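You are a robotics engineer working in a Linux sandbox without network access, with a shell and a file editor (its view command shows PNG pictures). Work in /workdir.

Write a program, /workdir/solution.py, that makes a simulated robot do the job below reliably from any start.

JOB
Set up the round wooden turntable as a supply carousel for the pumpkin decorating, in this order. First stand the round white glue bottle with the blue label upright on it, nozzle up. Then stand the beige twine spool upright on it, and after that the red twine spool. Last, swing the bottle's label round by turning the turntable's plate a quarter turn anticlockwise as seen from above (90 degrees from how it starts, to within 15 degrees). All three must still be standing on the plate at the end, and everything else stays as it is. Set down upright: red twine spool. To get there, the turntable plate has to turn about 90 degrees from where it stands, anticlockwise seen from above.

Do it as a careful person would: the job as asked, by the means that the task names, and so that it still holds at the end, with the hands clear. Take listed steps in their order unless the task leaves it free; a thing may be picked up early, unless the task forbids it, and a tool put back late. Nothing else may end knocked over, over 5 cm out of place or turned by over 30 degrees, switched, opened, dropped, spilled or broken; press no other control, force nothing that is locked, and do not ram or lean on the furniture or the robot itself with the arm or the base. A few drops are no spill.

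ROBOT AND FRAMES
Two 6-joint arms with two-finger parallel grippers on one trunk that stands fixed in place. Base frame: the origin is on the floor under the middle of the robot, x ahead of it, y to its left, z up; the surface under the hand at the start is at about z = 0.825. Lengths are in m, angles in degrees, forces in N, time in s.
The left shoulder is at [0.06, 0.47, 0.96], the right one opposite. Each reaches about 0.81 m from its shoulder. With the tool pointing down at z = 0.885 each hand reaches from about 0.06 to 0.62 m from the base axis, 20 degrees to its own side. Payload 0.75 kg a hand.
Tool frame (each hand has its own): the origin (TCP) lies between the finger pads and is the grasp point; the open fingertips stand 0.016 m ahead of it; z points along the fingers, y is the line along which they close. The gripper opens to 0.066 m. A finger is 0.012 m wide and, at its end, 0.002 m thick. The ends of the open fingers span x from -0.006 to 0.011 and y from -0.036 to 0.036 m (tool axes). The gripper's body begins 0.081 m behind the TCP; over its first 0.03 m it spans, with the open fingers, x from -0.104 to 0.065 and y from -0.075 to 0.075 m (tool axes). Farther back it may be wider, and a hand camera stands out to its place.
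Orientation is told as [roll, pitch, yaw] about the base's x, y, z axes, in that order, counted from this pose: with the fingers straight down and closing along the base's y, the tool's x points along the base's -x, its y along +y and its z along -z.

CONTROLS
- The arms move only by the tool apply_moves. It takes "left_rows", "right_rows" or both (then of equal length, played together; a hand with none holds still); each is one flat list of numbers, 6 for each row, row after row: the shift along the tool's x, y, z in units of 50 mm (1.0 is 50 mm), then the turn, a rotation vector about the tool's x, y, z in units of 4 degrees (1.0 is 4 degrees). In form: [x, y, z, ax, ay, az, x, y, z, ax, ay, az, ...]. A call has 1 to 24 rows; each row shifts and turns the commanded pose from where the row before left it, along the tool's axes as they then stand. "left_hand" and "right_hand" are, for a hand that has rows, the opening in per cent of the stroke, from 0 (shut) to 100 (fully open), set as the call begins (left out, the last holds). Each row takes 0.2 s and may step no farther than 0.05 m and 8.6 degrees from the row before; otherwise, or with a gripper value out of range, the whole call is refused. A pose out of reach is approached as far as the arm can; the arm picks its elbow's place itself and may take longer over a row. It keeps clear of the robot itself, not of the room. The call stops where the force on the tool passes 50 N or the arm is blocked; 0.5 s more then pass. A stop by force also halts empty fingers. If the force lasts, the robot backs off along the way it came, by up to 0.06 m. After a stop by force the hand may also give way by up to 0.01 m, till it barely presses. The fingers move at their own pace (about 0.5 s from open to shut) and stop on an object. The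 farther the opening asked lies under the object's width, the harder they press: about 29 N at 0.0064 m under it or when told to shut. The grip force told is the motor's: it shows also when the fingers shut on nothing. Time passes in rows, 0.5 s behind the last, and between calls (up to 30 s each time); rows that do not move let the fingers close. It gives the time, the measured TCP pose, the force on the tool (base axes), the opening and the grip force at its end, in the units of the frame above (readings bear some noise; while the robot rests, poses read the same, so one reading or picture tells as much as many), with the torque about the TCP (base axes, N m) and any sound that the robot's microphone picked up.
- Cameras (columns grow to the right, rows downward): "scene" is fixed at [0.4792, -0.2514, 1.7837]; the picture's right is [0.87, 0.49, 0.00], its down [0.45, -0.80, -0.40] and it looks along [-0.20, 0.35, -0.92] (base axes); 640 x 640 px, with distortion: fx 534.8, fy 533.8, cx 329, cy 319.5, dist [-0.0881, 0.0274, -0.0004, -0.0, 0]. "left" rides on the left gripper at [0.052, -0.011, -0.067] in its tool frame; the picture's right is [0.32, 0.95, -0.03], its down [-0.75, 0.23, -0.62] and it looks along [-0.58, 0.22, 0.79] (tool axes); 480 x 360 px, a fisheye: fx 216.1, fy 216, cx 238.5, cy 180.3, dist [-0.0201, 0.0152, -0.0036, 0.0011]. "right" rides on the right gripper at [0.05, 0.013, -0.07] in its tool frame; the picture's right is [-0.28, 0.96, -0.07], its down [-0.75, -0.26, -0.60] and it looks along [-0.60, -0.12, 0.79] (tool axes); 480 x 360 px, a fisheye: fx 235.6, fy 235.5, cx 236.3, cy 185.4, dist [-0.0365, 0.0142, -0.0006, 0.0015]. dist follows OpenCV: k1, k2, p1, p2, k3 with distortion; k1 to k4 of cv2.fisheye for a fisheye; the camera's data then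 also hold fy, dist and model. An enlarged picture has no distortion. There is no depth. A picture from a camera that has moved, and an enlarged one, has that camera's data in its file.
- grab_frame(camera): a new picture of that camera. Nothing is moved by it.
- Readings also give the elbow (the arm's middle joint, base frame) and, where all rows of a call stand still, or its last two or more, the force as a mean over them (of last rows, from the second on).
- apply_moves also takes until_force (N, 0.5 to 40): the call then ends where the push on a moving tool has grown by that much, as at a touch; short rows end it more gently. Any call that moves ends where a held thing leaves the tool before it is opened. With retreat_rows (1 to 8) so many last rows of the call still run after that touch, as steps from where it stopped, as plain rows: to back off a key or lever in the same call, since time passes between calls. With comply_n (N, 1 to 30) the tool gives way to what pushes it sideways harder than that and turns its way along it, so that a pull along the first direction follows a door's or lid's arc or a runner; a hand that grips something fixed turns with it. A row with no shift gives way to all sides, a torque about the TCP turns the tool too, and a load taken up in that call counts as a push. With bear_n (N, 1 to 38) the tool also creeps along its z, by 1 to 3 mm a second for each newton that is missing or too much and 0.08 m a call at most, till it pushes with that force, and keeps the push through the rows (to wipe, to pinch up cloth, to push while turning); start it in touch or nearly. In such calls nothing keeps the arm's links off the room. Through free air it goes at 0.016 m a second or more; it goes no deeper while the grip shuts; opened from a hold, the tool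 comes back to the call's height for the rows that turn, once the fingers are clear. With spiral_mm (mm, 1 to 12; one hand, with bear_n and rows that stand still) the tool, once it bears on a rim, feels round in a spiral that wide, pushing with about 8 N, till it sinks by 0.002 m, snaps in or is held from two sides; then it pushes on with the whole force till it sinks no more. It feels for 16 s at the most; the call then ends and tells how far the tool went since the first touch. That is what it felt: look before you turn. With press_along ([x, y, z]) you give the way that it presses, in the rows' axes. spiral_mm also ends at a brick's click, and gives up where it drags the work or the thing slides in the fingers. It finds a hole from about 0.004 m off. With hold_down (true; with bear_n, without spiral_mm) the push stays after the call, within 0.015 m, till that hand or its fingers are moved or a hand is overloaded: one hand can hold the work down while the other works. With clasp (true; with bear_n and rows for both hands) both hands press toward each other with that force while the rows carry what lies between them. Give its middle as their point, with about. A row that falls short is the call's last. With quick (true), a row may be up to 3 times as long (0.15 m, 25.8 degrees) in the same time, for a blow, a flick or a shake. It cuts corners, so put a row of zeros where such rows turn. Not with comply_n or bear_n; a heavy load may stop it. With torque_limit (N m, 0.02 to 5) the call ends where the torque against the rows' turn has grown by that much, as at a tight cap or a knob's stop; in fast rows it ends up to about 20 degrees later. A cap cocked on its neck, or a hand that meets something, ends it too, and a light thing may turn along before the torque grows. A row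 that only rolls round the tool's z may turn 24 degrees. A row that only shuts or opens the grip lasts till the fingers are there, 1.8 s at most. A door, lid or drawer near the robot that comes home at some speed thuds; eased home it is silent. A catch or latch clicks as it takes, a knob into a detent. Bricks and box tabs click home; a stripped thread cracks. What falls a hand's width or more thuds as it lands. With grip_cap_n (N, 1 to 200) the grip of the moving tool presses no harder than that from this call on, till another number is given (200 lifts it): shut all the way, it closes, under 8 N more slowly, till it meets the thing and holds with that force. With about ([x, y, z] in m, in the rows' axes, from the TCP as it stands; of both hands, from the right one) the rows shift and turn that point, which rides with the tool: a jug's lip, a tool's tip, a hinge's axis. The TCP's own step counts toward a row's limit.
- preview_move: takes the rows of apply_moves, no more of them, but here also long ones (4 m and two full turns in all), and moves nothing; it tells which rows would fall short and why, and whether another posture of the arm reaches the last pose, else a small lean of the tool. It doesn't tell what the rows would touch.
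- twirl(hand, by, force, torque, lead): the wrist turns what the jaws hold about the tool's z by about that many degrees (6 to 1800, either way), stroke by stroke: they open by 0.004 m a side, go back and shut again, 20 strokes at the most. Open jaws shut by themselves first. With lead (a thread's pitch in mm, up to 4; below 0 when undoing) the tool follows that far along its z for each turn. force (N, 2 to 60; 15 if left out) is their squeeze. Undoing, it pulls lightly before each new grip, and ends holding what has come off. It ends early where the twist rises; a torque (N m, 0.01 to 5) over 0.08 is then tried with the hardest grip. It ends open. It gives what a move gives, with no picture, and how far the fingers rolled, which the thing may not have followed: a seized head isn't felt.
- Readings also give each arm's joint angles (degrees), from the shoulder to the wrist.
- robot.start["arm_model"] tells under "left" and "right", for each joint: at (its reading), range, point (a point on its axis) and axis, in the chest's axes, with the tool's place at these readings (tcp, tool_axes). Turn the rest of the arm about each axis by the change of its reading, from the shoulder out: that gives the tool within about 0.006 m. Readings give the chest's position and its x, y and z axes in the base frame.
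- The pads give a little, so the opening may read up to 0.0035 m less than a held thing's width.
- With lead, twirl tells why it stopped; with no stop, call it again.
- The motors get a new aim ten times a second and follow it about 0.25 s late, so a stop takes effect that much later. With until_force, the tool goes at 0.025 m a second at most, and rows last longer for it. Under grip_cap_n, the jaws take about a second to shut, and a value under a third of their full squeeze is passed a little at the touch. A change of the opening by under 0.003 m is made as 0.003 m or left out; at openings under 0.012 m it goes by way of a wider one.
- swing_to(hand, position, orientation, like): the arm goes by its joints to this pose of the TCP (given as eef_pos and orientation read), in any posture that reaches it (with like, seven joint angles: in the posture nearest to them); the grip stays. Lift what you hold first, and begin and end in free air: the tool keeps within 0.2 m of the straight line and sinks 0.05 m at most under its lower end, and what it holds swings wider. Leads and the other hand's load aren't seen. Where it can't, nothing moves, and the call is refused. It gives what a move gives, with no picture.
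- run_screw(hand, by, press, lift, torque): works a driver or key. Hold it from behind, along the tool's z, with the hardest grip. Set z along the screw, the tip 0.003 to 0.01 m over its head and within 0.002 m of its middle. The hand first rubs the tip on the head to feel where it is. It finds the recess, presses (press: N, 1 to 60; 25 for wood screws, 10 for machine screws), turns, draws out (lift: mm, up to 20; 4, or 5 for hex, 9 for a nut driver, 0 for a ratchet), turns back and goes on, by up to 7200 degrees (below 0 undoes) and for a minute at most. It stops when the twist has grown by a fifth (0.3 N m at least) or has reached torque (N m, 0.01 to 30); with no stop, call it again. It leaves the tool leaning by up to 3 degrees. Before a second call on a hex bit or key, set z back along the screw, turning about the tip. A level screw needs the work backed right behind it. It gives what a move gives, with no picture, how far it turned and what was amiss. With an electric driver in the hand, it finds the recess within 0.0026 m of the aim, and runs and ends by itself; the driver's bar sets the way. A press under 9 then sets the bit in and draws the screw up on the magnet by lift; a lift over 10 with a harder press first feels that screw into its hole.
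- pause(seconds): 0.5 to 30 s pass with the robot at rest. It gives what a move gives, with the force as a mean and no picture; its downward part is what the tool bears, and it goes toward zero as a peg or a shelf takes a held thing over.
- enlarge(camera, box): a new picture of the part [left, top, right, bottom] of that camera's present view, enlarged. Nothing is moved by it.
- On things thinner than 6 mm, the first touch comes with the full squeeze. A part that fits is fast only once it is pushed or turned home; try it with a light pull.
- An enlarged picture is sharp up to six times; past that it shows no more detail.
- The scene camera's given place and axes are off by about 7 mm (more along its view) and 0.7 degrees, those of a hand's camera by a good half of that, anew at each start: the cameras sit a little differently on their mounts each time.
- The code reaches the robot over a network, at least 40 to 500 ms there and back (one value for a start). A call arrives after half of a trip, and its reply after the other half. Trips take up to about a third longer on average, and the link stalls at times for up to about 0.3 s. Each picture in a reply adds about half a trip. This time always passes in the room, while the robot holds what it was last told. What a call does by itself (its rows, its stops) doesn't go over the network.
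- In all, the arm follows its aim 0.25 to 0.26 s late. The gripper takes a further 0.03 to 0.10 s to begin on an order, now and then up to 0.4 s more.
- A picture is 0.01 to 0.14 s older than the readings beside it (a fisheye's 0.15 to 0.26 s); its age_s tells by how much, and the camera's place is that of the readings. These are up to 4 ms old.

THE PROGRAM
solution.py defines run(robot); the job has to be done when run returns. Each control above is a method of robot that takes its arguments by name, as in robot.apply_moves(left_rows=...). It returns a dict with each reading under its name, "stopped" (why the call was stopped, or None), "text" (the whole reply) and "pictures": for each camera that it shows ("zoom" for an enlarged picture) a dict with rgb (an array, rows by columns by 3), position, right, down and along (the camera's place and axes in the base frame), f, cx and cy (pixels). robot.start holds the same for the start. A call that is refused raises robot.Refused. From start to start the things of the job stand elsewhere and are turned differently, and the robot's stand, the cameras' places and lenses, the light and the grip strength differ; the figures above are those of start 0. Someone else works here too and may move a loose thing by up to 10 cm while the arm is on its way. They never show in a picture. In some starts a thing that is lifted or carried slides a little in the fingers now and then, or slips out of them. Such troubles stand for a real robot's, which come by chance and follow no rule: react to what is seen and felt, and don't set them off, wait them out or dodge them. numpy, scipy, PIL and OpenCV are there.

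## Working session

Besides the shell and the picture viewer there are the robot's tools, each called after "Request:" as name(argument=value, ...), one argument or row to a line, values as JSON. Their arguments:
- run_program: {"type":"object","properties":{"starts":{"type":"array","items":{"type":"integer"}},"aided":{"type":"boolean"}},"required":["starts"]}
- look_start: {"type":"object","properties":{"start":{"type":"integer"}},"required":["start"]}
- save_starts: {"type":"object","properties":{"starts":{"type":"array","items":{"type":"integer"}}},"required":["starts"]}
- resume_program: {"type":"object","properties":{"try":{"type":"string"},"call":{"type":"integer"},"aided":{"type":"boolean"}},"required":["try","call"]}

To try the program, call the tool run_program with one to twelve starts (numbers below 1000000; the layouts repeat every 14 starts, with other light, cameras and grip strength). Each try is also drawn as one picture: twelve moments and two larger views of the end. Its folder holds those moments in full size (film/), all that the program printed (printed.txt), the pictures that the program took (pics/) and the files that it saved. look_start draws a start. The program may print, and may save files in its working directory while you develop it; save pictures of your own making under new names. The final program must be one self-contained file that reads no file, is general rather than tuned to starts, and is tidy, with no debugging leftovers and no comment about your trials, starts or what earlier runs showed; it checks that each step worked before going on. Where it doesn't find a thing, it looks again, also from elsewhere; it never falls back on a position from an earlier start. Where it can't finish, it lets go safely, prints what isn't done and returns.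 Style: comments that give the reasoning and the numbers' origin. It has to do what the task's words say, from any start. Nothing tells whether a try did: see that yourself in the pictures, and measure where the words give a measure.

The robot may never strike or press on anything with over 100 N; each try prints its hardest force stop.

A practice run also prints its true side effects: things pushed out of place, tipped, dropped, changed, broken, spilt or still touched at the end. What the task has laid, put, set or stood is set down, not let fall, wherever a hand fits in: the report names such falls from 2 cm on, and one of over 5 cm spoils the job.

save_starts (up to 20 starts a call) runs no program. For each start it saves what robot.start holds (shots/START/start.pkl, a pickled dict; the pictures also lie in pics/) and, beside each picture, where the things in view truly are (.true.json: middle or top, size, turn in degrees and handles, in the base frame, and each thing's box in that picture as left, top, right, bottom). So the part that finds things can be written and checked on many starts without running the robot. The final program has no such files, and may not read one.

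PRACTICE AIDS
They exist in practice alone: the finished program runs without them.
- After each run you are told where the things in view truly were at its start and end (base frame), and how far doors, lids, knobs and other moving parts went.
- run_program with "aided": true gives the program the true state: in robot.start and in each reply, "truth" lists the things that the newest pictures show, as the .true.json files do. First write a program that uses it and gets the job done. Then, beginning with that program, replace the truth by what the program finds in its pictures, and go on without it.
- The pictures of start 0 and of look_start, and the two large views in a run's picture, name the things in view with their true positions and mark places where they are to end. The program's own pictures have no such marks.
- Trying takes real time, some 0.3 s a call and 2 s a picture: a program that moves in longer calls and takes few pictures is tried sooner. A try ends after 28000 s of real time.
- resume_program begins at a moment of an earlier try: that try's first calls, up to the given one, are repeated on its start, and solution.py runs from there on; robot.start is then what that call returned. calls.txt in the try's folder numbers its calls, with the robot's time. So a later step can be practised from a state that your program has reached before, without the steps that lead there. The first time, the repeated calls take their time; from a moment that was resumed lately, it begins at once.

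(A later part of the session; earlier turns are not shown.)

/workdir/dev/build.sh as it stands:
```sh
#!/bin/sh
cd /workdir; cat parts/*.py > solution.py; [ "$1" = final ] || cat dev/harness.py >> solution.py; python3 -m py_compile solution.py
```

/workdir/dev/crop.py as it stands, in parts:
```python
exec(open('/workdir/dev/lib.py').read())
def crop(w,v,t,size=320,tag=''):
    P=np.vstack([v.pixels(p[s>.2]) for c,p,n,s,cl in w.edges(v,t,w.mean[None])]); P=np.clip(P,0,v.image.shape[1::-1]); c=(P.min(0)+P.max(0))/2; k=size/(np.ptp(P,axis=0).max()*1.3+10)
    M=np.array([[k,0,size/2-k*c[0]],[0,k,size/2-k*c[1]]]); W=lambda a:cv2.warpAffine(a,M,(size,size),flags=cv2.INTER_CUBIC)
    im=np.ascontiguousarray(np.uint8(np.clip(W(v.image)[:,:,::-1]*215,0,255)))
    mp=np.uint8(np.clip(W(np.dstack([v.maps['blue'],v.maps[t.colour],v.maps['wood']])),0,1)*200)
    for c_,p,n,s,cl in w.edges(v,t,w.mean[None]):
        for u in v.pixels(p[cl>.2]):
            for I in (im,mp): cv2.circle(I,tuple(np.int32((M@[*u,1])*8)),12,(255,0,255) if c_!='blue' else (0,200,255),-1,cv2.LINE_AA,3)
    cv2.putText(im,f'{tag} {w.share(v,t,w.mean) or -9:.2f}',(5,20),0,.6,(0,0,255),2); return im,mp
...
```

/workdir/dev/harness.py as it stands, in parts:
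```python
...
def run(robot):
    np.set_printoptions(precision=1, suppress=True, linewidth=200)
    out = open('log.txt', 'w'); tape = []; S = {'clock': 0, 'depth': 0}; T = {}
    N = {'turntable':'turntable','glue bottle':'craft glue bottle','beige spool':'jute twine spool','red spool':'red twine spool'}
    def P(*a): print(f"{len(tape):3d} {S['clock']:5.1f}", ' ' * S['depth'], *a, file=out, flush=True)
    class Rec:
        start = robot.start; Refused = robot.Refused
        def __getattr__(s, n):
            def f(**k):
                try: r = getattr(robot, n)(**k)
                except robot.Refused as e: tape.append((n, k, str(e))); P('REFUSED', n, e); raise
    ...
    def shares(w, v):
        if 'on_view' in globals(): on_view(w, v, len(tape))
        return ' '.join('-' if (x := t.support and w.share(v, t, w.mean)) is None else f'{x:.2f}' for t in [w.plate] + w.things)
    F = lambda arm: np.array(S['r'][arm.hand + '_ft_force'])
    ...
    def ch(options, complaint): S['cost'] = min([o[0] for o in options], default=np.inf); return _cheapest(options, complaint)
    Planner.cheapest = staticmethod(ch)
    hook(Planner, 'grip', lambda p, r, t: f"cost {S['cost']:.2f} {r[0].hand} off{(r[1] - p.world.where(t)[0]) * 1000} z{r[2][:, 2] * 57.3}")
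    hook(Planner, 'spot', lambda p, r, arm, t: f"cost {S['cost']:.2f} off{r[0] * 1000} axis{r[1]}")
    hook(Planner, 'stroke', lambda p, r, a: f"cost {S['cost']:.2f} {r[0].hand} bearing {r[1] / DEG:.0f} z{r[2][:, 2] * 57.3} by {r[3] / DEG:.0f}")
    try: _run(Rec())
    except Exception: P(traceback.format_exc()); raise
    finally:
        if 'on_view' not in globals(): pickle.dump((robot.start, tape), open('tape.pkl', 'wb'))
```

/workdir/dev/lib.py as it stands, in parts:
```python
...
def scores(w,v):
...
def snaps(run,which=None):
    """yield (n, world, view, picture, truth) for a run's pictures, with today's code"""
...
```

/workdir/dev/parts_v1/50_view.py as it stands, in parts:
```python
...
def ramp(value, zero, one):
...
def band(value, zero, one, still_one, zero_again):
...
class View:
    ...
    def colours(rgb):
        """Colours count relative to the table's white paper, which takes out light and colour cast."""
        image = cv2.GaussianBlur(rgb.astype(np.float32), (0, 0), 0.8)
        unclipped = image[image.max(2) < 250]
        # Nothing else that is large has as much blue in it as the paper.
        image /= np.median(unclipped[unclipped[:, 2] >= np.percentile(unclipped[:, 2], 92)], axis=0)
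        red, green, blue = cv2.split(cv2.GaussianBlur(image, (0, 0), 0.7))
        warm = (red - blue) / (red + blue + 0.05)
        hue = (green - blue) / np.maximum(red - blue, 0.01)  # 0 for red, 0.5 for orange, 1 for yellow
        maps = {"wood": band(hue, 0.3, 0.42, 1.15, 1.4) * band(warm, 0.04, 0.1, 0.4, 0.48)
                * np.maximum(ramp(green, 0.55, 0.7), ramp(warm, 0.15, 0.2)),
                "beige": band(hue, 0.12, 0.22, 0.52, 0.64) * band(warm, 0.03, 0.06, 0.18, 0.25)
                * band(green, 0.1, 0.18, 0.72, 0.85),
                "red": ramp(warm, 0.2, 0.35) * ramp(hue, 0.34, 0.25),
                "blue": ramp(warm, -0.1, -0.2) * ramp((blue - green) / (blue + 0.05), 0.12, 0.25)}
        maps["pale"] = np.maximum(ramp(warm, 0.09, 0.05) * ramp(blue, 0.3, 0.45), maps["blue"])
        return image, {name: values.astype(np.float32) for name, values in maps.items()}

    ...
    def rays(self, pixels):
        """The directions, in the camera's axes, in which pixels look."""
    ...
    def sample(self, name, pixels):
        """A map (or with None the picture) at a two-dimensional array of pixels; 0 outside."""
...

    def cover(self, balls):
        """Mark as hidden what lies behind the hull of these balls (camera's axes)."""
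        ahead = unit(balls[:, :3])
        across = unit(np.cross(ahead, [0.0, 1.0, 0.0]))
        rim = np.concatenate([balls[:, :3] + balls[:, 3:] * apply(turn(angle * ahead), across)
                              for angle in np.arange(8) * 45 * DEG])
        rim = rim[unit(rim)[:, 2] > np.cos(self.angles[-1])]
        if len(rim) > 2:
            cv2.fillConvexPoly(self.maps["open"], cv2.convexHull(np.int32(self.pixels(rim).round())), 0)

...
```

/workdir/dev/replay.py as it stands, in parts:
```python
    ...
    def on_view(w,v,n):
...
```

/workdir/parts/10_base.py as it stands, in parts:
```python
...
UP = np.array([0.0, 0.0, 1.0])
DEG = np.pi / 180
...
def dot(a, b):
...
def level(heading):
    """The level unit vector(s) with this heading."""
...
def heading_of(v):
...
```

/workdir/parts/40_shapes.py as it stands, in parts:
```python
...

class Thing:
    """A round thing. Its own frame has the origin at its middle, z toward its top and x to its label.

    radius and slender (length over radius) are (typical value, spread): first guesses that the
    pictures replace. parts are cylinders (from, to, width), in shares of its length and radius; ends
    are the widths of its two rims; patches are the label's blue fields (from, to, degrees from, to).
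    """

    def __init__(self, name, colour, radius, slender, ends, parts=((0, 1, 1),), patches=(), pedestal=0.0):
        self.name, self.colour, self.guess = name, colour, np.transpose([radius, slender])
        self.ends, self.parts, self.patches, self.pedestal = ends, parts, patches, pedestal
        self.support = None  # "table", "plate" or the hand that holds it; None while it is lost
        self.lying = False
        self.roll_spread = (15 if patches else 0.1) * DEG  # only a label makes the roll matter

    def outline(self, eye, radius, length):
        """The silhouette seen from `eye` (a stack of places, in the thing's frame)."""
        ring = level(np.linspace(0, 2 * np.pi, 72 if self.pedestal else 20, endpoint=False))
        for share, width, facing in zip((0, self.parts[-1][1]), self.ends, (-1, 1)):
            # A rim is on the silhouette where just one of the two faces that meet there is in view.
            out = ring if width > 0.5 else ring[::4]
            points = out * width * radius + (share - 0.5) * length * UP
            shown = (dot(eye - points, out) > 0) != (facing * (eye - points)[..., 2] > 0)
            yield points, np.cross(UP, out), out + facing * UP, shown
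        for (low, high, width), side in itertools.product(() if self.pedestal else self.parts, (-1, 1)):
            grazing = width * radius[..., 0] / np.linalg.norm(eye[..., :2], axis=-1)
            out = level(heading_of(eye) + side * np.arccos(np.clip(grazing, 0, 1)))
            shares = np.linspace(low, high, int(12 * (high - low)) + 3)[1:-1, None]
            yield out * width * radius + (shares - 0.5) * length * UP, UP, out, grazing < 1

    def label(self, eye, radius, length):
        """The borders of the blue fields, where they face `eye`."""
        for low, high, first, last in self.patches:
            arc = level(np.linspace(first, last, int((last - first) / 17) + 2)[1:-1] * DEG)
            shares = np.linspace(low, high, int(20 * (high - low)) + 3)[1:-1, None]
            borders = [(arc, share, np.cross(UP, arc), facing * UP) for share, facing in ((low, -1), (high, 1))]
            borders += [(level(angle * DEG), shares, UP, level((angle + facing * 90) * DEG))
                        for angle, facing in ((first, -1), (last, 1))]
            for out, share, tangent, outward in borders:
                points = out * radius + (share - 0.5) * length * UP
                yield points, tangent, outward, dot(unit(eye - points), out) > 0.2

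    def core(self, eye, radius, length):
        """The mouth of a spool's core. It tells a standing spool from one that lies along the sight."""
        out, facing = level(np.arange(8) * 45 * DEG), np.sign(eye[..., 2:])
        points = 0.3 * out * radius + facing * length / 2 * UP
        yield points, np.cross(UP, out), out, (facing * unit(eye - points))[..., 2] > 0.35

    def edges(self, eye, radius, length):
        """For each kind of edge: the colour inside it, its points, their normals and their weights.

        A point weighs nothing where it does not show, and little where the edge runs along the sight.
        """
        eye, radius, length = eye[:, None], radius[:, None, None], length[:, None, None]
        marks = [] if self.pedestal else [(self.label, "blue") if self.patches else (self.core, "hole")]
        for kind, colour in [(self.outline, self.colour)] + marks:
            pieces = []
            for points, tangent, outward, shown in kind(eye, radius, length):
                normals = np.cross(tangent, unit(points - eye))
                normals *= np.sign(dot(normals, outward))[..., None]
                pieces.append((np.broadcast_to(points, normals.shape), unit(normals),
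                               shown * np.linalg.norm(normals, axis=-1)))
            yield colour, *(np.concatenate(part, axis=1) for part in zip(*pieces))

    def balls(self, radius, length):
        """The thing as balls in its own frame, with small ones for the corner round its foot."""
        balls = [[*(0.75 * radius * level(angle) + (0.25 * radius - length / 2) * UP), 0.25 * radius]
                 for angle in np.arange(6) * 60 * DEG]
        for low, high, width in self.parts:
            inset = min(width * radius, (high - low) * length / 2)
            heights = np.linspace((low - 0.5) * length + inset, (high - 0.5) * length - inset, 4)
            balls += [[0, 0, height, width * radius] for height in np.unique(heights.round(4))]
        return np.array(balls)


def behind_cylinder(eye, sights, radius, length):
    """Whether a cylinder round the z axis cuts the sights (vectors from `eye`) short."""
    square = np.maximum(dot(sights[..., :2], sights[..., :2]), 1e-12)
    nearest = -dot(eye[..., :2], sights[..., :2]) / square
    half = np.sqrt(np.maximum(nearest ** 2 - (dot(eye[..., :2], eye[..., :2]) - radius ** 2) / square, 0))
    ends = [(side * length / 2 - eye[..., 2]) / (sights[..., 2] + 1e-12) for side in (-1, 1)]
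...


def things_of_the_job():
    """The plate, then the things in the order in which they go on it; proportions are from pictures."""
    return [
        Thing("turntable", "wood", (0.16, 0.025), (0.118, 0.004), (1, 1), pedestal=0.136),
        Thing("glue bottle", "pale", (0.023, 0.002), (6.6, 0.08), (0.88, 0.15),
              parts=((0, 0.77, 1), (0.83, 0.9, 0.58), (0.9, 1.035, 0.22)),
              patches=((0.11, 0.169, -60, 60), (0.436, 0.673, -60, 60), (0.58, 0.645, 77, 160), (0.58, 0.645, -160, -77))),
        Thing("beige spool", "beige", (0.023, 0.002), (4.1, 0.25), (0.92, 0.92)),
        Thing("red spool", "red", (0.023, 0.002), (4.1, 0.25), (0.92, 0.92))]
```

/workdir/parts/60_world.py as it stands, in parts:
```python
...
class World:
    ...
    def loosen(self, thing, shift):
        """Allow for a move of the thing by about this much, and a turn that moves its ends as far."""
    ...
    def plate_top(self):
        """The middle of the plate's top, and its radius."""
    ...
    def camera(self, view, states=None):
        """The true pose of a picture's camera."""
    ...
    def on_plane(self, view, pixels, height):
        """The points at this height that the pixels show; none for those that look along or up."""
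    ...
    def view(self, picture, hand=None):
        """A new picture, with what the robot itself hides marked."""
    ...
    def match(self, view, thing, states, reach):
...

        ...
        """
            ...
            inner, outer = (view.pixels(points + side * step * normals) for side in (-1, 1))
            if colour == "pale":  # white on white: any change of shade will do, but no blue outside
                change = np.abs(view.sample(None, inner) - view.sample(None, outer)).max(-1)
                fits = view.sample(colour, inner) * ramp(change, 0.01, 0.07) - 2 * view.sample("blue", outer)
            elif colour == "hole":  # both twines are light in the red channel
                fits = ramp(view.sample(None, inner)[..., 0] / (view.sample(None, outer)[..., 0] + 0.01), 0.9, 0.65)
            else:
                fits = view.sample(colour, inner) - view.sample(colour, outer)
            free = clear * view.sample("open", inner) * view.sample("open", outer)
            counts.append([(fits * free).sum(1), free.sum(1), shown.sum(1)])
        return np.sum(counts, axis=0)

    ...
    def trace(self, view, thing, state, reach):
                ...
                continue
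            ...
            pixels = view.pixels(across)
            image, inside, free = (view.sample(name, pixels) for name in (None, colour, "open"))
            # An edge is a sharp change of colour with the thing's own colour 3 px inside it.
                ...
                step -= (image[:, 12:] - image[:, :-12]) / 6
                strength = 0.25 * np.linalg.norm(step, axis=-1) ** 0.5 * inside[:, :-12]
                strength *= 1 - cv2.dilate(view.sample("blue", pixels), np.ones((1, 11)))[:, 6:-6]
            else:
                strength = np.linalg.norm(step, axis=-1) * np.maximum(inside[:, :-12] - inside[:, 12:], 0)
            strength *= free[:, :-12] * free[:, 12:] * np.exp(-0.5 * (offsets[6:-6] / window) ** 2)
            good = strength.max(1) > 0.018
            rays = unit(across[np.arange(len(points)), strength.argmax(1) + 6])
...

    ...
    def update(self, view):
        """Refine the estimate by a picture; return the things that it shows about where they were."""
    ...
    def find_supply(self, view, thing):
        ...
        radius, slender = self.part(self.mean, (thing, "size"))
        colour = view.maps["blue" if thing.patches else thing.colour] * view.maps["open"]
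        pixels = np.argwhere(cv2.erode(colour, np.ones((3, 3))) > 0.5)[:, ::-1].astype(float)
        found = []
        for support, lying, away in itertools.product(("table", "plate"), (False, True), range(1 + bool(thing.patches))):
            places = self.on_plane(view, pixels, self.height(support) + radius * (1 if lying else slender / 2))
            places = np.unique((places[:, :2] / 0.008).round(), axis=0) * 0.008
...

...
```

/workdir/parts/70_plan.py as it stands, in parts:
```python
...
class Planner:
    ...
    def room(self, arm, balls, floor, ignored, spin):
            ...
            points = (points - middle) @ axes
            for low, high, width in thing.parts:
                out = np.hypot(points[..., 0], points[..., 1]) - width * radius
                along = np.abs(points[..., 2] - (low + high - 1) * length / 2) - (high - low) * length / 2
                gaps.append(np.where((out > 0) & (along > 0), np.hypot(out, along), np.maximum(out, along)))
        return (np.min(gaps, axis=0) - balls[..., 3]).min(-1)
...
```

View /workdir/v/show.png

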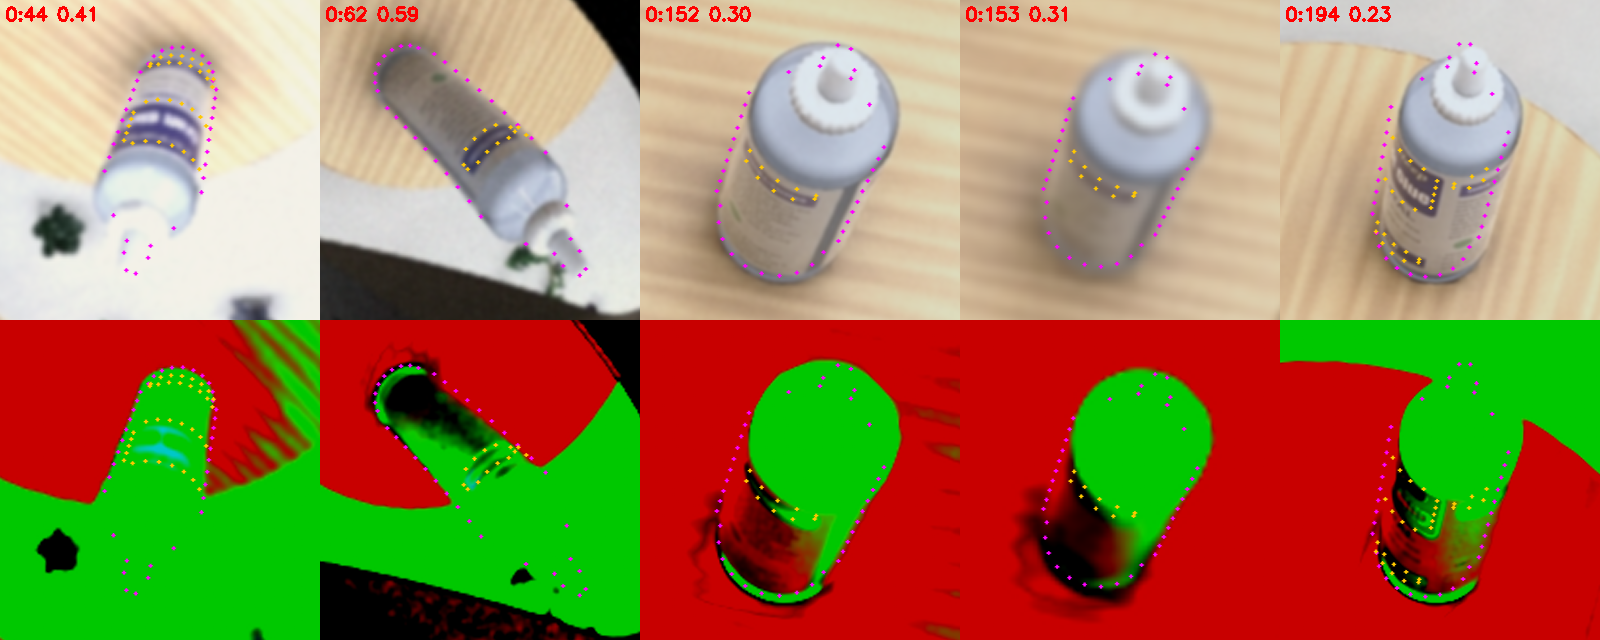

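```bash
cd /workdir && cp -r parts dev/parts_v2 && python3 - <<'EOF'
import re
p='parts/40_shapes.py'; s=open(p).read()
a=s.index('class Thing:'); b=s.index('    def label(')
s=s[:a]+'''class Thing:
    """A round thing. Its own frame has the origin at its middle, z toward its top and x to its label.

    radius and slender (length over radius) are (typical value, spread): first guesses that the
    pictures replace. profile lists the corners of its side from the foot up, as shares of its radius
    and length; patches are the label's blue fields (from, to, degrees from, to).
    """

    def __init__(self, name, colour, radius, slender, profile, patches=(), pedestal=0.0):
        self.name, self.colour, self.guess = name, colour, np.transpose([radius, slender])
        self.profile = np.array([(0, 0), *profile, (0, profile[-1][1])]) - [0, 0.5]
        self.patches, self.pedestal = patches, pedestal
        self.support = None  # "table", "plate" or the hand that holds it; None while it is lost
        self.lying = False
        self.roll_spread = (15 if patches else 0.1) * DEG  # only a label makes the roll matter

    def outline(self, eye, radius, length):
        """The silhouette seen from `eye` (a stack of places, in the thing's frame)."""
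        steps = np.diff(self.profile, axis=0) * [1, self.guess[0, 1]]
        slopes = np.arctan2(-steps[:, 0], steps[:, 1])  # how far each face's normal rises
        for (width, height), below, above in zip(self.profile[1:], slopes, slopes[1:]):
            if above > below:
                # A corner is on the silhouette where just one of its two faces is in view.
                count = 72 if self.pedestal else int(20 * width)
                out = level(np.arange(count) * 2 * np.pi / count)
                points = out * width * radius + height * length * UP
                faces = [np.cos(slope) * out + np.sin(slope) * UP for slope in (below, above)]
                shown = (dot(eye - points, faces[0]) > 0) != (dot(eye - points, faces[1]) > 0)
                yield points, np.cross(UP, out), faces[0] + faces[1], shown
        for low, high, slope, step in zip(self.profile, self.profile[1:], slopes, steps):
            width, height = np.linspace(low, high, int(2.4 * step[1]) + 2)[1:-1].T[..., None]
            # A face is on it along the two lines where the sight grazes it.
            grazing = low[0] * radius[..., 0] + np.tan(slope) * (low[1] * length[..., 0] - eye[..., 2])
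            grazing /= np.linalg.norm(eye[..., :2], axis=-1)
            for side in (-1, 1) if len(width) else ():
                out = level(heading_of(eye) + side * np.arccos(np.clip(grazing, -1, 1)))
                yield (out * width * radius + height * length * UP, np.cos(slope) * UP - np.sin(slope) * out,
                       out, np.abs(grazing) < 1)

'''+s[b:]
a=s.index('    def balls('); b=s.index('def behind_cylinder')
s=s[:a]+'''    def cylinders(self, radius, length):
        """Cylinders (from, to, radius) that take it in: one for the body, and one for a cap."""
        shoulder = self.profile[self.profile[:, 0] > 0.7, 1].max()
        cap = self.profile[self.profile[:, 1] > shoulder]
        yield -length / 2, shoulder * length, radius
        if len(cap):
            yield shoulder * length, cap[-1, 1] * length, cap[:, 0].max() * radius

    def balls(self, radius, length):
        """The thing as balls in its own frame, with small ones for the corner round its foot."""
        balls = [[*(0.75 * radius * level(angle) + (0.25 * radius - length / 2) * UP), 0.25 * radius]
                 for angle in np.arange(6) * 60 * DEG]
        for low, high, width in self.cylinders(radius, length):
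            balls += [[0, 0, height, width] for height in np.linspace(low + width, high - width, 4)]
        return np.array(balls)


'''+s[b:]
a=s.index('def things_of_the_job')
s=s[:a]+'''def things_of_the_job():
    """The plate, then the things in the order in which they go on it; proportions are from pictures."""
    spool = [(0.88, 0), (1, 0.04), (1, 0.96), (0.88, 1)]
    bottle = [(0.85, 0), (1, 0.025), (1, 0.755), (0.85, 0.8), (0.58, 0.825), (0.58, 0.905), (0.25, 0.905), (0.17, 1.035)]
    label = [(0.11, 0.169, -60, 60), (0.436, 0.673, -60, 60), (0.58, 0.645, 77, 160), (0.58, 0.645, -160, -77)]
    return [Thing("turntable", "wood", (0.16, 0.025), (0.118, 0.004), [(1, 0), (1, 1)], pedestal=0.136),
            Thing("glue bottle", "pale", (0.023, 0.002), (6.6, 0.08), bottle, label),
            Thing("beige spool", "beige", (0.023, 0.002), (4.1, 0.25), spool),
            Thing("red spool", "red", (0.023, 0.002), (4.1, 0.25), spool)]


'''
open(p,'w').write(s)
p='parts/70_plan.py'; s=open(p).read()
s=s.replace('''            for low, high, width in thing.parts:
                out = np.hypot(points[..., 0], points[..., 1]) - width * radius
                along = np.abs(points[..., 2] - (low + high - 1) * length / 2) - (high - low) * length / 2
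''','''            for low, high, width in thing.cylinders(radius, length):
                out = np.hypot(points[..., 0], points[..., 1]) - width
                along = np.maximum(points[..., 2] - high, low - points[..., 2])
''')
open(p,'w').write(s)
EOF
sed -i 's/def crop(w,v,t,size=320/def crop(w,v,t,size=int(os.environ.get("SZ",320))/' dev/crop.py; SZ=420 python3 dev/crop.py 1 009_start0:11,14,62,152
```

```text
(no output)
```

View /workdir/v/show.png

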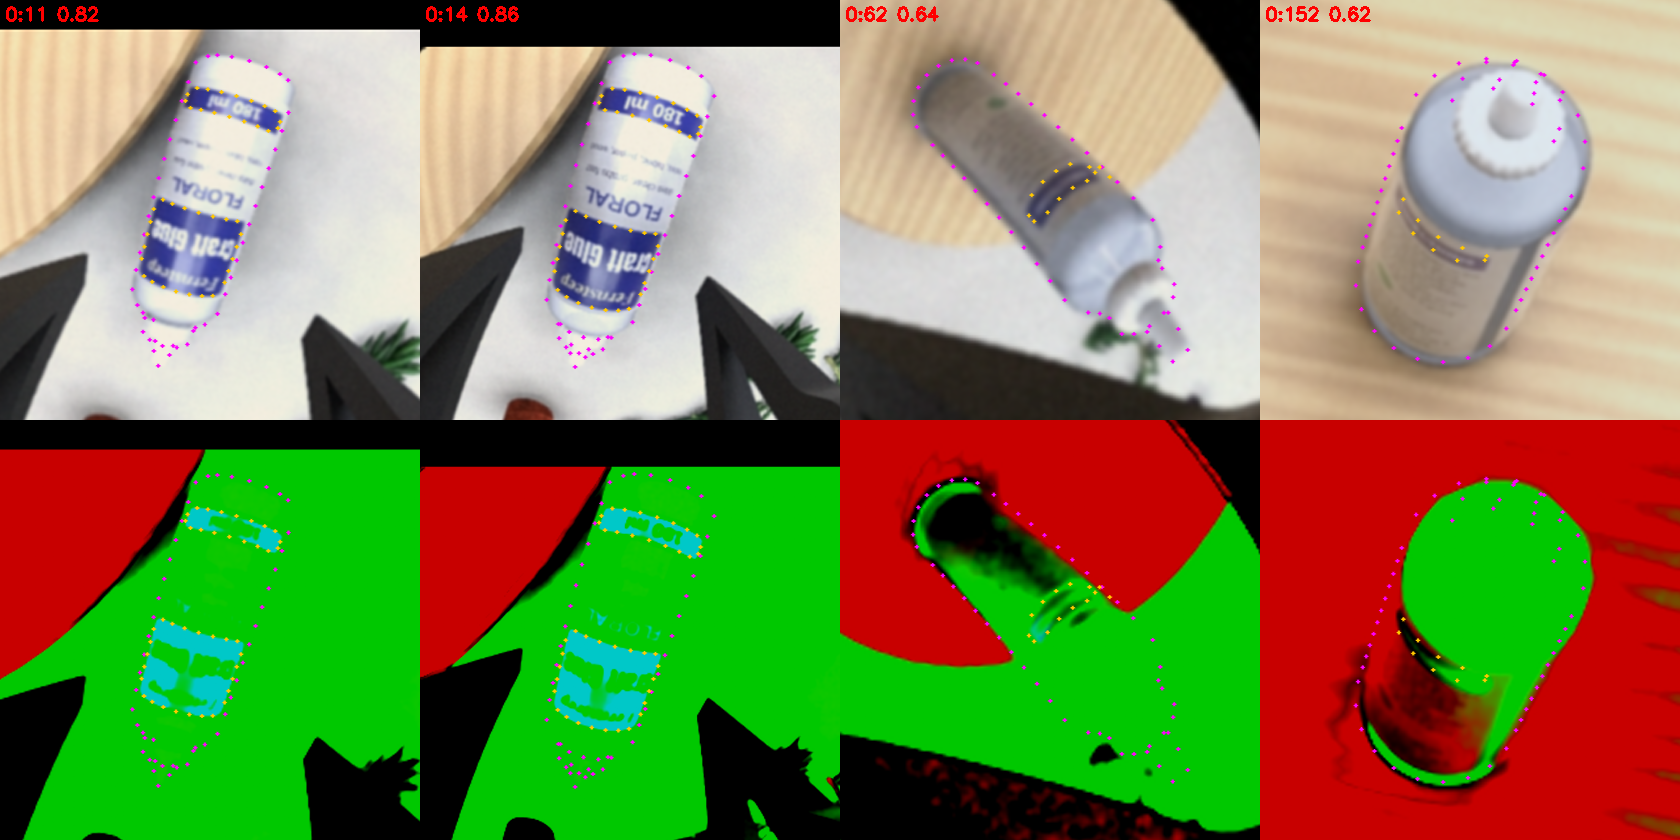

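```bash
cd /workdir && cat > dev/t12.py <<'EOF'
exec(open('/workdir/dev/lib.py').read())
for n,w,v,pic,T in snaps(sys.argv[1]):
    top,R=w.plate_top(); im=cv2.GaussianBlur(pic['rgb'].astype(np.float32),(0,0),.8)
    H,W=im.shape[:2]; px=np.stack(np.meshgrid(np.arange(W),np.arange(H)),-1).astype(float); eye,cam=w.camera(v); rays=v.rays(px)@cam.T
    P=eye+rays*(top[2]-eye[2])/np.minimum(rays[...,2:],-1e-3); d=np.linalg.norm(P-top,axis=-1)
    un=im.max(2)<250; o=[]
    for m,q in ((un,92),(un,99.7),(un&(d>R+.02),97),(un&(d>R+.02)&(d<.7),90),(un&(d>R+.02)&(d<.7),97)):
        a=im[m]; c=np.median(a[a[:,2]>=np.percentile(a[:,2],q)],0); o.append(f'{c[0]/c[1]:.2f} {c[2]/c[1]:.2f} {c[1]:.0f} |')
    print(n,v.camera,*o,np.percentile(im[...,2],92).round())
EOF
python3 dev/t12.py 009_start0 | sort -k2,2 -s | awk 'NR%3!=0' | head -32
```

```text
8 left 0.98 1.05 226 | 0.98 1.04 239 | 0.98 1.04 236 | 0.98 1.04 234 | 0.98 1.04 237 | 255.0
11 left 0.98 1.07 230 | 0.98 1.06 236 | 0.98 1.06 234 | 0.98 1.07 231 | 0.98 1.06 235 | 255.0
17 left 0.98 1.07 231 | 0.98 1.06 236 | 0.98 1.06 235 | 0.98 1.06 232 | 0.98 1.06 235 | 255.0
21 left 0.98 1.07 230 | 0.98 1.06 237 | 0.98 1.06 235 | 0.97 1.07 228 | 0.98 1.06 235 | 255.0
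35 left 0.97 1.01 183 | 0.93 1.07 230 | 0.95 1.10 202 | 1.01 1.03 180 | 1.00 1.01 234 | 235.0
44 left 0.99 1.04 227 | 0.98 1.05 238 | 0.99 1.04 234 | 0.99 1.04 233 | 0.99 1.05 237 | 254.0
50 left 1.01 0.97 220 | 0.98 1.05 238 | 0.98 1.04 228 | 0.98 1.03 210 | 0.98 1.04 232 | 254.0
99 left 1.00 1.04 228 | 0.99 1.05 239 | 0.99 1.04 236 | 0.99 1.04 235 | 0.99 1.04 238 | 254.0
105 left 1.02 0.98 217 | 0.98 1.03 242 | 0.99 1.04 229 | 0.98 1.02 207 | 0.99 1.04 232 | 254.0
121 left 0.98 1.03 224 | 0.99 1.04 240 | 0.98 1.03 237 | 0.98 1.03 235 | 0.99 1.03 240 | 255.0
128 left 0.98 1.06 227 | 0.98 1.06 236 | 0.98 1.06 233 | 0.98 1.06 231 | 0.98 1.06 235 | 255.0
131 left 0.98 1.06 225 | 0.98 1.05 237 | 0.98 1.06 232 | 0.98 1.06 228 | 0.98 1.06 234 | 254.0
139 left 1.10 0.89 220 | 0.98 1.04 239 | 0.98 1.05 214 | 0.98 1.05 213 | 0.98 1.04 232 | 254.0
148 left 1.10 0.86 219 | 0.98 1.02 240 | 0.96 1.06 204 | 0.97 1.04 208 | 0.98 1.04 231 | 217.0
159 left 0.98 1.02 224 | 0.98 1.04 241 | 0.98 1.04 235 | 0.98 1.04 232 | 0.98 1.04 237 | 255.0
162 left 1.03 0.97 215 | 0.99 1.03 241 | 0.99 1.04 232 | 0.97 1.02 200 | 0.99 1.04 234 | 254.0
56 right 1.03 0.94 205 | 1.00 1.01 246 | 0.99 1.00 234 | 1.00 0.95 194 | 0.99 1.01 237 | 254.0
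59 right 0.99 1.02 235 | 0.99 1.02 244 | 0.99 1.03 241 | 0.99 1.03 237 | 0.99 1.03 242 | 254.0
65 right 0.99 1.00 238 | 0.99 1.00 241 | 0.99 1.00 240 | 0.99 1.00 239 | 0.99 1.00 240 | 236.0
68 right 0.99 1.02 238 | 1.00 1.03 244 | 1.00 1.03 242 | 1.00 1.03 240 | 1.00 1.03 243 | 254.0
74 right 1.00 1.02 229 | 1.00 1.02 244 | 1.00 1.02 241 | 1.00 1.02 235 | 1.00 1.02 242 | 252.0
78 right 0.98 1.02 228 | 0.98 1.01 232 | 0.98 1.01 230 | 0.98 1.01 230 | 0.98 1.01 231 | 229.0
90 right 1.02 0.93 236 | 0.99 1.00 248 | 0.99 1.00 246 | 0.99 1.00 246 | 0.99 1.00 247 | 199.0
111 right 0.99 1.00 237 | 0.99 1.00 241 | 0.99 1.00 240 | 0.98 1.00 235 | 0.99 1.00 239 | 233.0
117 right 0.99 1.03 231 | 0.98 1.02 245 | 0.99 1.03 236 | 0.99 1.03 233 | 0.98 1.03 240 | 234.0
168 right 1.05 0.96 222 | 1.00 1.02 245 | 1.00 1.02 241 | 1.02 0.98 213 | 1.00 1.02 242 | 254.0
174 right 0.99 1.03 206 | 0.98 1.01 219 | 0.99 1.03 211 | 0.99 1.03 208 | 0.98 1.02 215 | 209.0
177 right 1.04 0.89 236 | 0.99 1.02 244 | 0.98 1.01 225 | 1.02 1.00 173 | 0.99 1.00 233 | 251.0
24 scene 1.06 0.95 232 | 1.06 0.95 236 | 1.06 0.95 234 | 1.06 0.95 232 | 1.06 0.95 234 | 221.0
40 scene 1.06 0.95 235 | 1.05 0.95 237 | 1.06 0.95 236 | 1.06 0.95 235 | 1.06 0.95 236 | 231.0
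80 scene 1.06 0.95 233 | 1.06 0.95 236 | 1.06 0.95 235 | 1.06 0.95 233 | 1.06 0.95 235 | 224.0
95 scene 1.06 0.95 235 | 1.05 0.95 237 | 1.06 0.95 236 | 1.06 0.95 235 | 1.06 0.95 236 | 230.0
```

```bash
cd /workdir && python3 - <<'EOF'
p='parts/50_view.py'; s=open(p).read()
s=s.replace('''        # Nothing else that is large has as much blue in it as the paper.
        image /= np.median(unclipped[unclipped[:, 2] >= np.percentile(unclipped[:, 2], 92)], axis=0)
''','''        # Nothing else that is large has as much blue in it as the paper; where that is overexposed,
        # the fringes of the shadows on it are left.
        image /= np.median(unclipped[unclipped[:, 2] >= 0.9 * np.percentile(unclipped[:, 2], 99.5)], axis=0)
''')
s=s.replace('''        maps["pale"] = np.maximum(ramp(warm, 0.09, 0.05) * ramp(blue, 0.3, 0.45), maps["blue"])
''','''        tint = 0.05 * ramp(green, 0.88, 0.75)  # what the wood's glow adds to white in the shade
        maps["pale"] = np.maximum(ramp(warm - tint, 0.09, 0.05) * ramp(blue, 0.25, 0.4), maps["blue"])
        maps["ink"] = ramp((blue - green) / (blue + 0.05), -0.06, 0.02)  # the label's blue in any light
''')
open(p,'w').write(s)
p='parts/60_world.py'; s=open(p).read()
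s=s.replace('''            elif colour == "hole":  # both twines are light in the red channel
                fits = ramp(view.sample(None, inner)[..., 0] / (view.sample(None, outer)[..., 0] + 0.01), 0.9, 0.65)
            else:
''','''            elif colour in ("hole", "ink"):  # both twines and the label's ground are light in the red channel
                fits = ramp(view.sample(None, inner)[..., 0] / (view.sample(None, outer)[..., 0] + 0.01), 0.9, 0.65)
                fits *= view.sample(colour, inner) if colour == "ink" else 1
            else:
''')
s=s.replace('''            else:
                strength = np.linalg.norm(step, axis=-1) * np.maximum(inside[:, :-12] - inside[:, 12:], 0)
''','''            elif colour == "ink":
                strength = step[..., 0] * inside[:, :-12] * ramp(image[:, :-12, 0] / (image[:, 12:, 0] + 0.01), 0.9, 0.65)
            else:
                strength = np.linalg.norm(step, axis=-1) * np.maximum(inside[:, :-12] - inside[:, 12:], 0)
''')
open(p,'w').write(s)
p='parts/40_shapes.py'; s=open(p).read()
s=s.replace('(self.label, "blue")','(self.label, "ink")')
open(p,'w').write(s)
EOF
cat dev/t5.py; cat > dev/t13.py <<'EOF'
exec(open('/workdir/dev/lib.py').read())
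for n,w,v,pic,T in snaps(sys.argv[1],[int(a) for a in sys.argv[2:]]):
    a=scores(w,v)
    for t in w.things:
        if t.support: w.loosen(t,.005)
    r=w.update(v); print(n,v.camera[0],[t.name[:3] for t in r],scores(w,v))
EOF
python3 dev/t13.py 009_start0 5 8 11 17 21 26 35 40 41 44 62 65 68 90 95 96 99 121 137 139 148 152 153 156 162 168 177 194 195
```

```text
from lib import *
from multiprocessing import Pool
cv2.setNumThreads(1)
def one(s):
    st,T,w=load(s); o=[]; ims=[]; t0=time.time()
    for cam in ('scene','left','right'):
        v=w.view(st['pictures'][cam],cam if cam in HANDS else None)
        seen=w.update(v)
        if w.plate.support is None and not w.find(v,w.plate): o.append('noplate'); ims.append(draw(w,v,str(s))); continue
        f=''
        for t in w.things:
            if t.support is None and w.find(v,t):
                bad=np.linalg.norm((w.where(t)[0]-T[NAMES[t.name]]['centre'])[:2])>.09 or t.lying!=bool(t.patches)
                f+=f"{t.name[0]}{w.share(v,t,w.mean):.2f}{'!!' if bad else ''} "
        o.append(f+'['+''.join(t.name[0] for t in seen)+']'); ims.append(draw(w,v,str(s)))
    montage(ims,3,f'v/s{s}.png',(480,420))
    return f"{s} {' '.join(o)} {errs(w,T) if len(sys.argv)>1 else 'ro%.0f'%(wrap(w.part(w.mean,(w.things[0],'pose'))[5])/DEG)}"
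if __name__=='__main__':
    np.set_printoptions(precision=0)
    for r in Pool(2).imap(one,list(map(int,sys.argv[1:])) or sorted(map(int,os.listdir('shots')))): print(' '.join(r.replace('. ',' ').replace('.]',']').split()))
5 s ['tur', 'glu', 'bei', 'red'] 1.00/1.0 0.89/1.0 0.85/1.0 1.00/1.0
8 l ['tur', 'glu', 'bei', 'red'] 0.91/0.5 0.74/1.0 0.81/0.7 0.99/0.8
11 l ['tur', 'glu', 'red'] 1.00/0.3 0.86/1.0 0.00/0.0 1.00/1.0
17 l ['glu', 'red'] 0.88/0.1 0.88/0.8 0.00/0.0 1.00/0.5
21 l ['tur', 'glu'] 1.00/0.2 0.93/0.7 0.00/0.0 0.90/0.1
26 l ['glu'] 0.02/0.0 0.90/0.7 0.00/0.0 0.03/0.2
35 l ['glu', 'red'] 0.52/0.1 0.86/0.7 0.00/0.0 0.96/0.5
40 s ['tur', 'glu', 'bei', 'red'] 0.97/1.0 0.73/1.0 0.92/1.0 1.00/1.0
41 s ['tur', 'glu', 'bei', 'red'] 0.99/1.0 0.71/1.0 0.84/1.0 1.00/1.0
44 l ['tur', 'glu', 'bei', 'red'] 0.70/0.6 0.72/1.0 0.74/0.8 1.00/1.0
62 r ['tur', 'glu'] 1.00/0.4 0.89/1.0 0.00/0.0 0.00/0.0
65 r ['tur', 'glu', 'bei', 'red'] 0.77/0.7 0.89/1.0 0.93/1.0 0.77/0.5
68 r ['tur', 'glu', 'bei', 'red'] 0.87/0.5 0.99/1.0 0.90/1.0 0.97/0.6
90 r ['tur', 'bei'] 0.94/0.3 0.94/0.2 0.55/0.7 0.00/0.0
95 s ['tur', 'glu', 'bei', 'red'] 0.98/1.0 0.75/1.0 0.71/1.0 1.00/1.0
96 s ['tur', 'glu', 'bei', 'red'] 0.99/1.0 0.73/1.0 0.67/1.0 1.00/1.0
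99 l ['tur', 'glu', 'bei', 'red'] 0.59/0.5 0.69/1.0 0.75/1.0 1.00/1.0
121 l ['tur', 'glu', 'red'] 0.76/0.3 0.79/1.0 0.00/0.0 1.00/1.0
137 s ['tur', 'glu', 'bei'] 0.99/0.9 0.71/1.0 0.55/1.0 0.99/0.4
139 l ['tur', 'bei', 'red'] 1.00/0.4 0.60/0.1 0.81/0.7 1.00/0.7
148 l ['tur', 'bei', 'red'] 0.94/0.3 0.58/0.2 0.75/0.4 1.00/0.7
152 s ['tur', 'glu', 'bei', 'red'] 0.97/1.0 0.73/1.0 0.71/1.0 1.00/1.0
153 s ['tur', 'glu', 'bei', 'red'] 1.00/1.0 0.72/1.0 0.63/1.0 1.00/1.0
156 l ['tur', 'glu', 'bei'] 0.57/0.5 0.69/1.0 0.67/1.0 1.00/0.2
162 l ['tur', 'bei'] 0.80/0.7 0.00/0.0 0.85/1.0 0.98/0.1
168 r ['tur', 'red'] 0.83/0.7 0.00/0.0 0.20/0.2 0.98/1.0
177 r ['tur', 'glu', 'red'] 0.94/0.3 0.91/0.4 0.27/0.1 1.00/0.6
194 s ['tur', 'glu', 'bei', 'red'] 0.99/0.9 0.69/1.0 0.55/1.0 1.00/1.0
195 s ['tur', 'glu', 'bei', 'red'] 1.00/0.9 0.69/1.0 0.57/1.0 1.00/1.0
```

```bash
cd /workdir && python3 dev/crop.py 2 009_start0:90,137,194,195,156; OMP_NUM_THREADS=1 python3 dev/t5.py | cut -c1-90 | paste - - | column -t -s$'\t'
```

```text
bash: column: command not found
```

View /workdir/v/show.png

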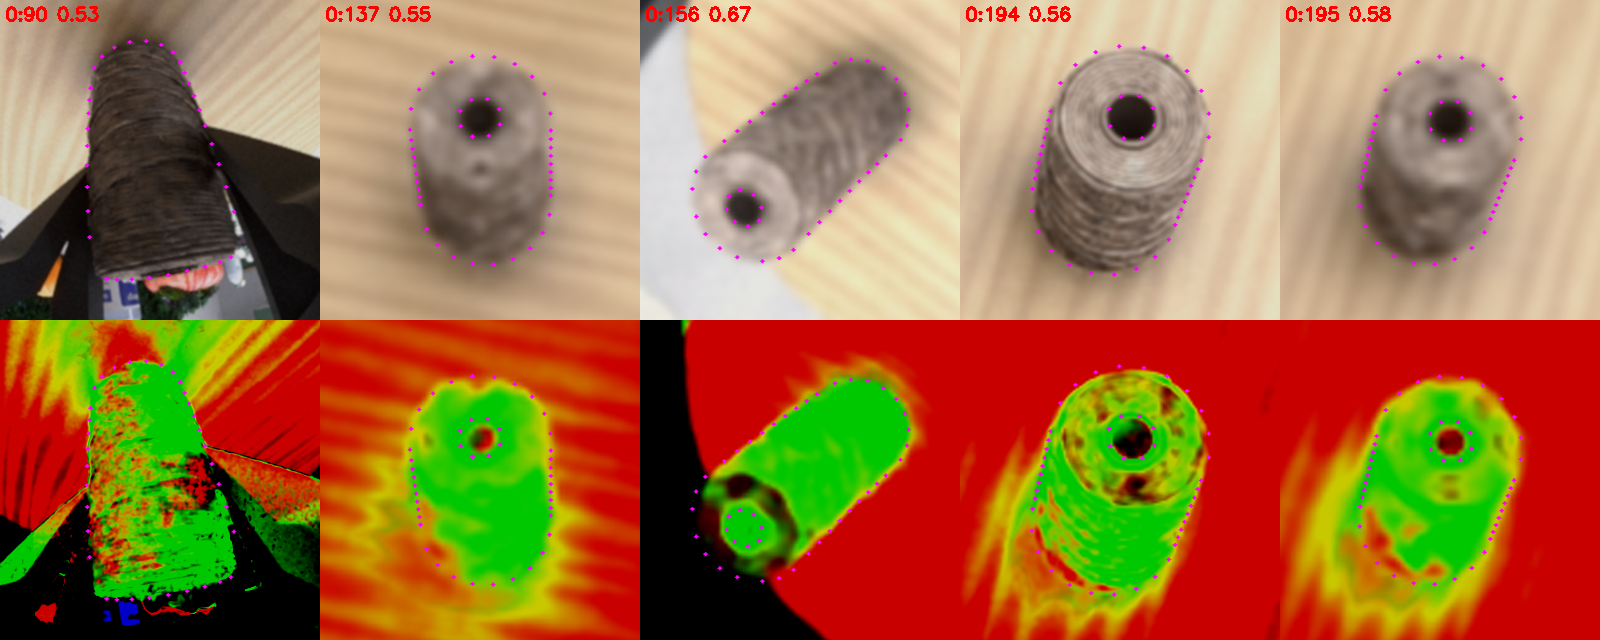

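```bash
cd /workdir && python3 - <<'EOF'
p='parts/50_view.py'; s=open(p).read()
s=s.replace('''        maps = {"wood"''','''        tint = 0.05 * ramp(green, 0.88, 0.75)                # what the wood's glow adds in the shade
        maps = {"wood"''')
s=s.replace('''        tint = 0.05 * ramp(green, 0.88, 0.75)  # what the wood's glow adds to white in the shade
''','')
s=s.replace('''band(warm, 0.03, 0.06, 0.18, 0.25)
                * band(green, 0.1, 0.18, 0.72, 0.85),''','''band(warm, 0.03, 0.06, 0.17 + tint, 0.24 + tint)
                * band(green, 0.07, 0.14, 0.74, 0.87),''')
s=s.replace('''    def cover(self, balls):''','''    def fits(self, kind, inner, outer):
        """How well (1 at best) pixels inside and outside of an edge look like this kind of edge."""
        inside, outside = self.sample(None, inner), self.sample(None, outer)
        if kind == "pale":  # white on white: any change of shade will do, but no blue outside
            change = np.abs(inside - outside).max(-1)
            return self.sample(kind, inner) * ramp(change, 0.01, 0.07) - 2 * self.sample("blue", outer)
        # Paper, wood and both twines are light in the red channel.
        darker = ramp(inside[..., 0] / (outside[..., 0] + 0.01), 0.9, 0.65)
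        if kind == "hole":
            return darker
        if kind == "ink":
            return darker * self.sample(kind, inner)
        # Wood in the shade passes for beige, but it is lighter than the twine beside it.
        return self.sample(kind, inner) - self.sample(kind, outer) * (1 - darker * (kind == "beige"))

    def cover(self, balls):''')
open(p,'w').write(s)
p='parts/60_world.py'; s=open(p).read()
a=s.index('            if colour == "pale":  # white on white'); b=s.index('            free = clear * view.sample("open", inner)')
s=s[:a]+s[b:]
s=s.replace('counts.append([(fits * free).sum(1)','counts.append([(view.fits(colour, inner, outer) * free).sum(1)')
a=s.index('            elif colour == "ink":'); b=s.index('            strength *= free[:, :-12]')
s=s[:a]+'''            else:
                strength = np.linalg.norm(step, axis=-1) * view.fits(colour, pixels[:, :-12], pixels[:, 12:])
'''+s[b:]
s=s.replace('''            image, inside, free = (view.sample(name, pixels) for name in (None, colour, "open"))''','''            image, free = view.sample(None, pixels), view.sample("open", pixels)''')
s=s.replace('''** 0.5 * inside[:, :-12]''','''** 0.5 * view.sample(colour, pixels[:, :-12])''')
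s=s.replace('''        colour = view.maps["blue" if thing.patches else thing.colour] * view.maps["open"]
        pixels = np.argwhere(cv2.erode(colour, np.ones((3, 3))) > 0.5)[:, ::-1].astype(float)
''','')
s=s.replace('''            places = self.on_plane(view, pixels, self.height(support) + radius''','''            # The white bottle stands out on the wood; on the white paper only its label does.
            colour = view.maps["blue" if thing.patches and support == "table" else thing.colour] * view.maps["open"]
            pixels = np.argwhere(cv2.erode(colour, np.ones((3, 3))) > 0.5)[:, ::-1].astype(float)
            places = self.on_plane(view, pixels, self.height(support) + radius''')
open(p,'w').write(s)
# harness: keep snapshots directly, shorter log
p='dev/harness.py'; s=open(p).read()
s=s.replace('''        if 'on_view' in globals(): on_view(w, v, len(tape))
''','''        snaps[len(tape)] = dict(n=len(tape), cam=v.camera, mean=w.mean.copy(), cov=w.cov.copy(), sup=[(t.support, t.lying) for t in [w.plate] + w.things], arms={h: (a.joints.copy(), a.width) for h, a in w.arms.items()})
''').replace("tape = [];","tape = []; snaps = {};")
s=s.replace('''        if 'on_view' not in globals(): pickle.dump((robot.start, tape), open('tape.pkl', 'wb'))''','''        if 'on_view' not in globals(): pickle.dump((robot.start, tape), open('tape.pkl', 'wb')); pickle.dump(list(snaps.values()), open('snaps.pkl', 'wb'))''')
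open(p,'w').write(s)
EOF
OMP_NUM_THREADS=1 python3 dev/t5.py | cut -c1-90 | paste - - ; df -h /workdir | tail -1
```

```text
0 g0.92 b0.87 r1.00 [] [tgr] [tgb] ro5	1 g0.65!! b0.92 r1.00 [] [tbr] [tb] ro-74
2 noplate g0.89 r1.00 [] [t] ro5	3 g0.97 b1.00 r1.00 [] [tgbr] [tgb] ro1
4 g0.90 b1.00 r1.00 [] [tgbr] [tgb] ro1	5 g0.94 b0.98 r1.00 [] [tgr] [tb] ro4
6 b1.00 r0.98 [] g0.81 [t] [tb] ro-21	7 g0.92 b1.00 r1.00 [] [tgr] [gb] ro6
8 g0.91 b0.95 r1.00 [] [tgbr] [tgb] ro2	9 g0.90 b0.99 r1.00 [] [tgbr] [tb] ro2
10 g0.93 b0.95 r1.00 [] [tgr] [tb] ro4	11 g0.95 b0.94 r1.00 [] [tgbr] [tb] ro4
12 g0.90 b0.78 r1.00 [] [tgr] [t] ro3	13 g0.86 b0.78 r1.00 [] [tgbr] [] ro-6
14 g0.90 r1.00 [] [tgr] b1.00 [tg] ro2	15 g0.89 b1.00 r1.00 [] [tgr] [tgb] ro14
16 g0.88 b0.92 r1.00 [] [tgr] [tb] ro7	17 g0.94 b0.99 r1.00 [] [tgbr] [tgb] ro-0
18 g0.92 b1.00 r1.00 [] [tgr] [tgb] ro5	19 g0.88 r1.00 [] [tgr] b0.92 [tg] ro-2
20 g0.93 b1.00 r1.00 [] [tgr] [tgb] ro3	21 g0.85 b0.97 r1.00 [] [tgr] [tgb] ro1
22 g0.89 r1.00 [] b0.78 [tgr] [tgb] ro3	23 g0.92 b0.90 r1.00 [] [tg] [tb] ro3
24 g0.88 b0.98 r1.00 [] [tgbr] [tb] ro5	25 r1.00 [] g0.90 [tr] b0.83 [tg] ro-1
26 g0.91 b0.79 r1.00 [] [tgr] [tb] ro4	27 g0.86 b0.91 r1.00 [] [tgbr] [] ro8
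28 g0.91 b0.89 r1.00 [] [tgr] [tgb] ro7	29 g0.92 b0.90 r1.00 [] [tgbr] [tgb] ro5
30 g0.88 b1.00 r1.00 [] [tgr] [tb] ro5	31 g0.90 b0.99 r1.00 [] [tgbr] [tgb] ro2
32 g0.95 b1.00 r0.99 [] [tgbr] [tb] ro8	33 g0.96 b0.98 r1.00 [] [tgbr] [tgb] ro3
34 g0.92 b0.94 r1.00 [] [tg] [tgb] ro0	35 g0.89 b0.91 r1.00 [] [tgbr] [tgb] ro-1
36 g0.93 b0.92 r1.00 [] [tgr] [tb] ro3	37 g0.88 b1.00 r1.00 [] [tg] [tb] ro5
38 g0.90 b1.00 r0.99 [] [tgr] [tb] ro4	39 g0.95 r1.00 [] [tgr] b0.96 [tg] ro4
40 g0.94 b0.81 r1.00 [] [tgr] [t] ro7	41 b0.90 r1.00 [] g0.94 [tbr] [] ro-2
42 g0.93 b0.95 r1.00 [] [tgr] [tgb] ro3	43 g0.96 b0.98 r1.00 [] [tgbr] [tgb] ro3
44 g0.95 b1.00 r1.00 [] [tgr] [tb] ro3	45 g0.96 b1.00 r1.00 [] [tgbr] [tgb] ro3
46 g0.89 b1.00 r1.00 [] [tgbr] [gb] ro3	47 g0.91 b0.99 r1.00 [] [tgr] [tgb] ro3
48 g0.87 b0.98 r1.00 [] [tgbr] [tgb] ro4	49 g0.88 b0.97 r1.00 [] [tgr] [tgb] ro1
50 g0.90 b0.97 r1.00 [] [tgr] [tgb] ro0	51 g0.90 b0.85 r1.00 [] [tgbr] [tb] ro4
52 g0.95 b1.00 r1.00 [] [tgbr] [tb] ro6	53 g0.90 r1.00 [] [tg] b0.96 [tg] ro1
54 g0.90 b0.88 r1.00 [] [tgr] [tgb] ro4	55 g0.89 b0.82 r1.00 [] [tgbr] [] ro6
69 b0.86 r1.00 [] g0.90 [tr] [] ro2	83 g0.90 b0.95 r1.00 [] [tg] [] ro7
97 b0.68 r1.00 [] g0.89 [tbr] [] ro1	111 b0.96 r1.00 [] g0.90 [tr] [] ro3
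/dev/vda        252G  2.3G   79G   3% /
```

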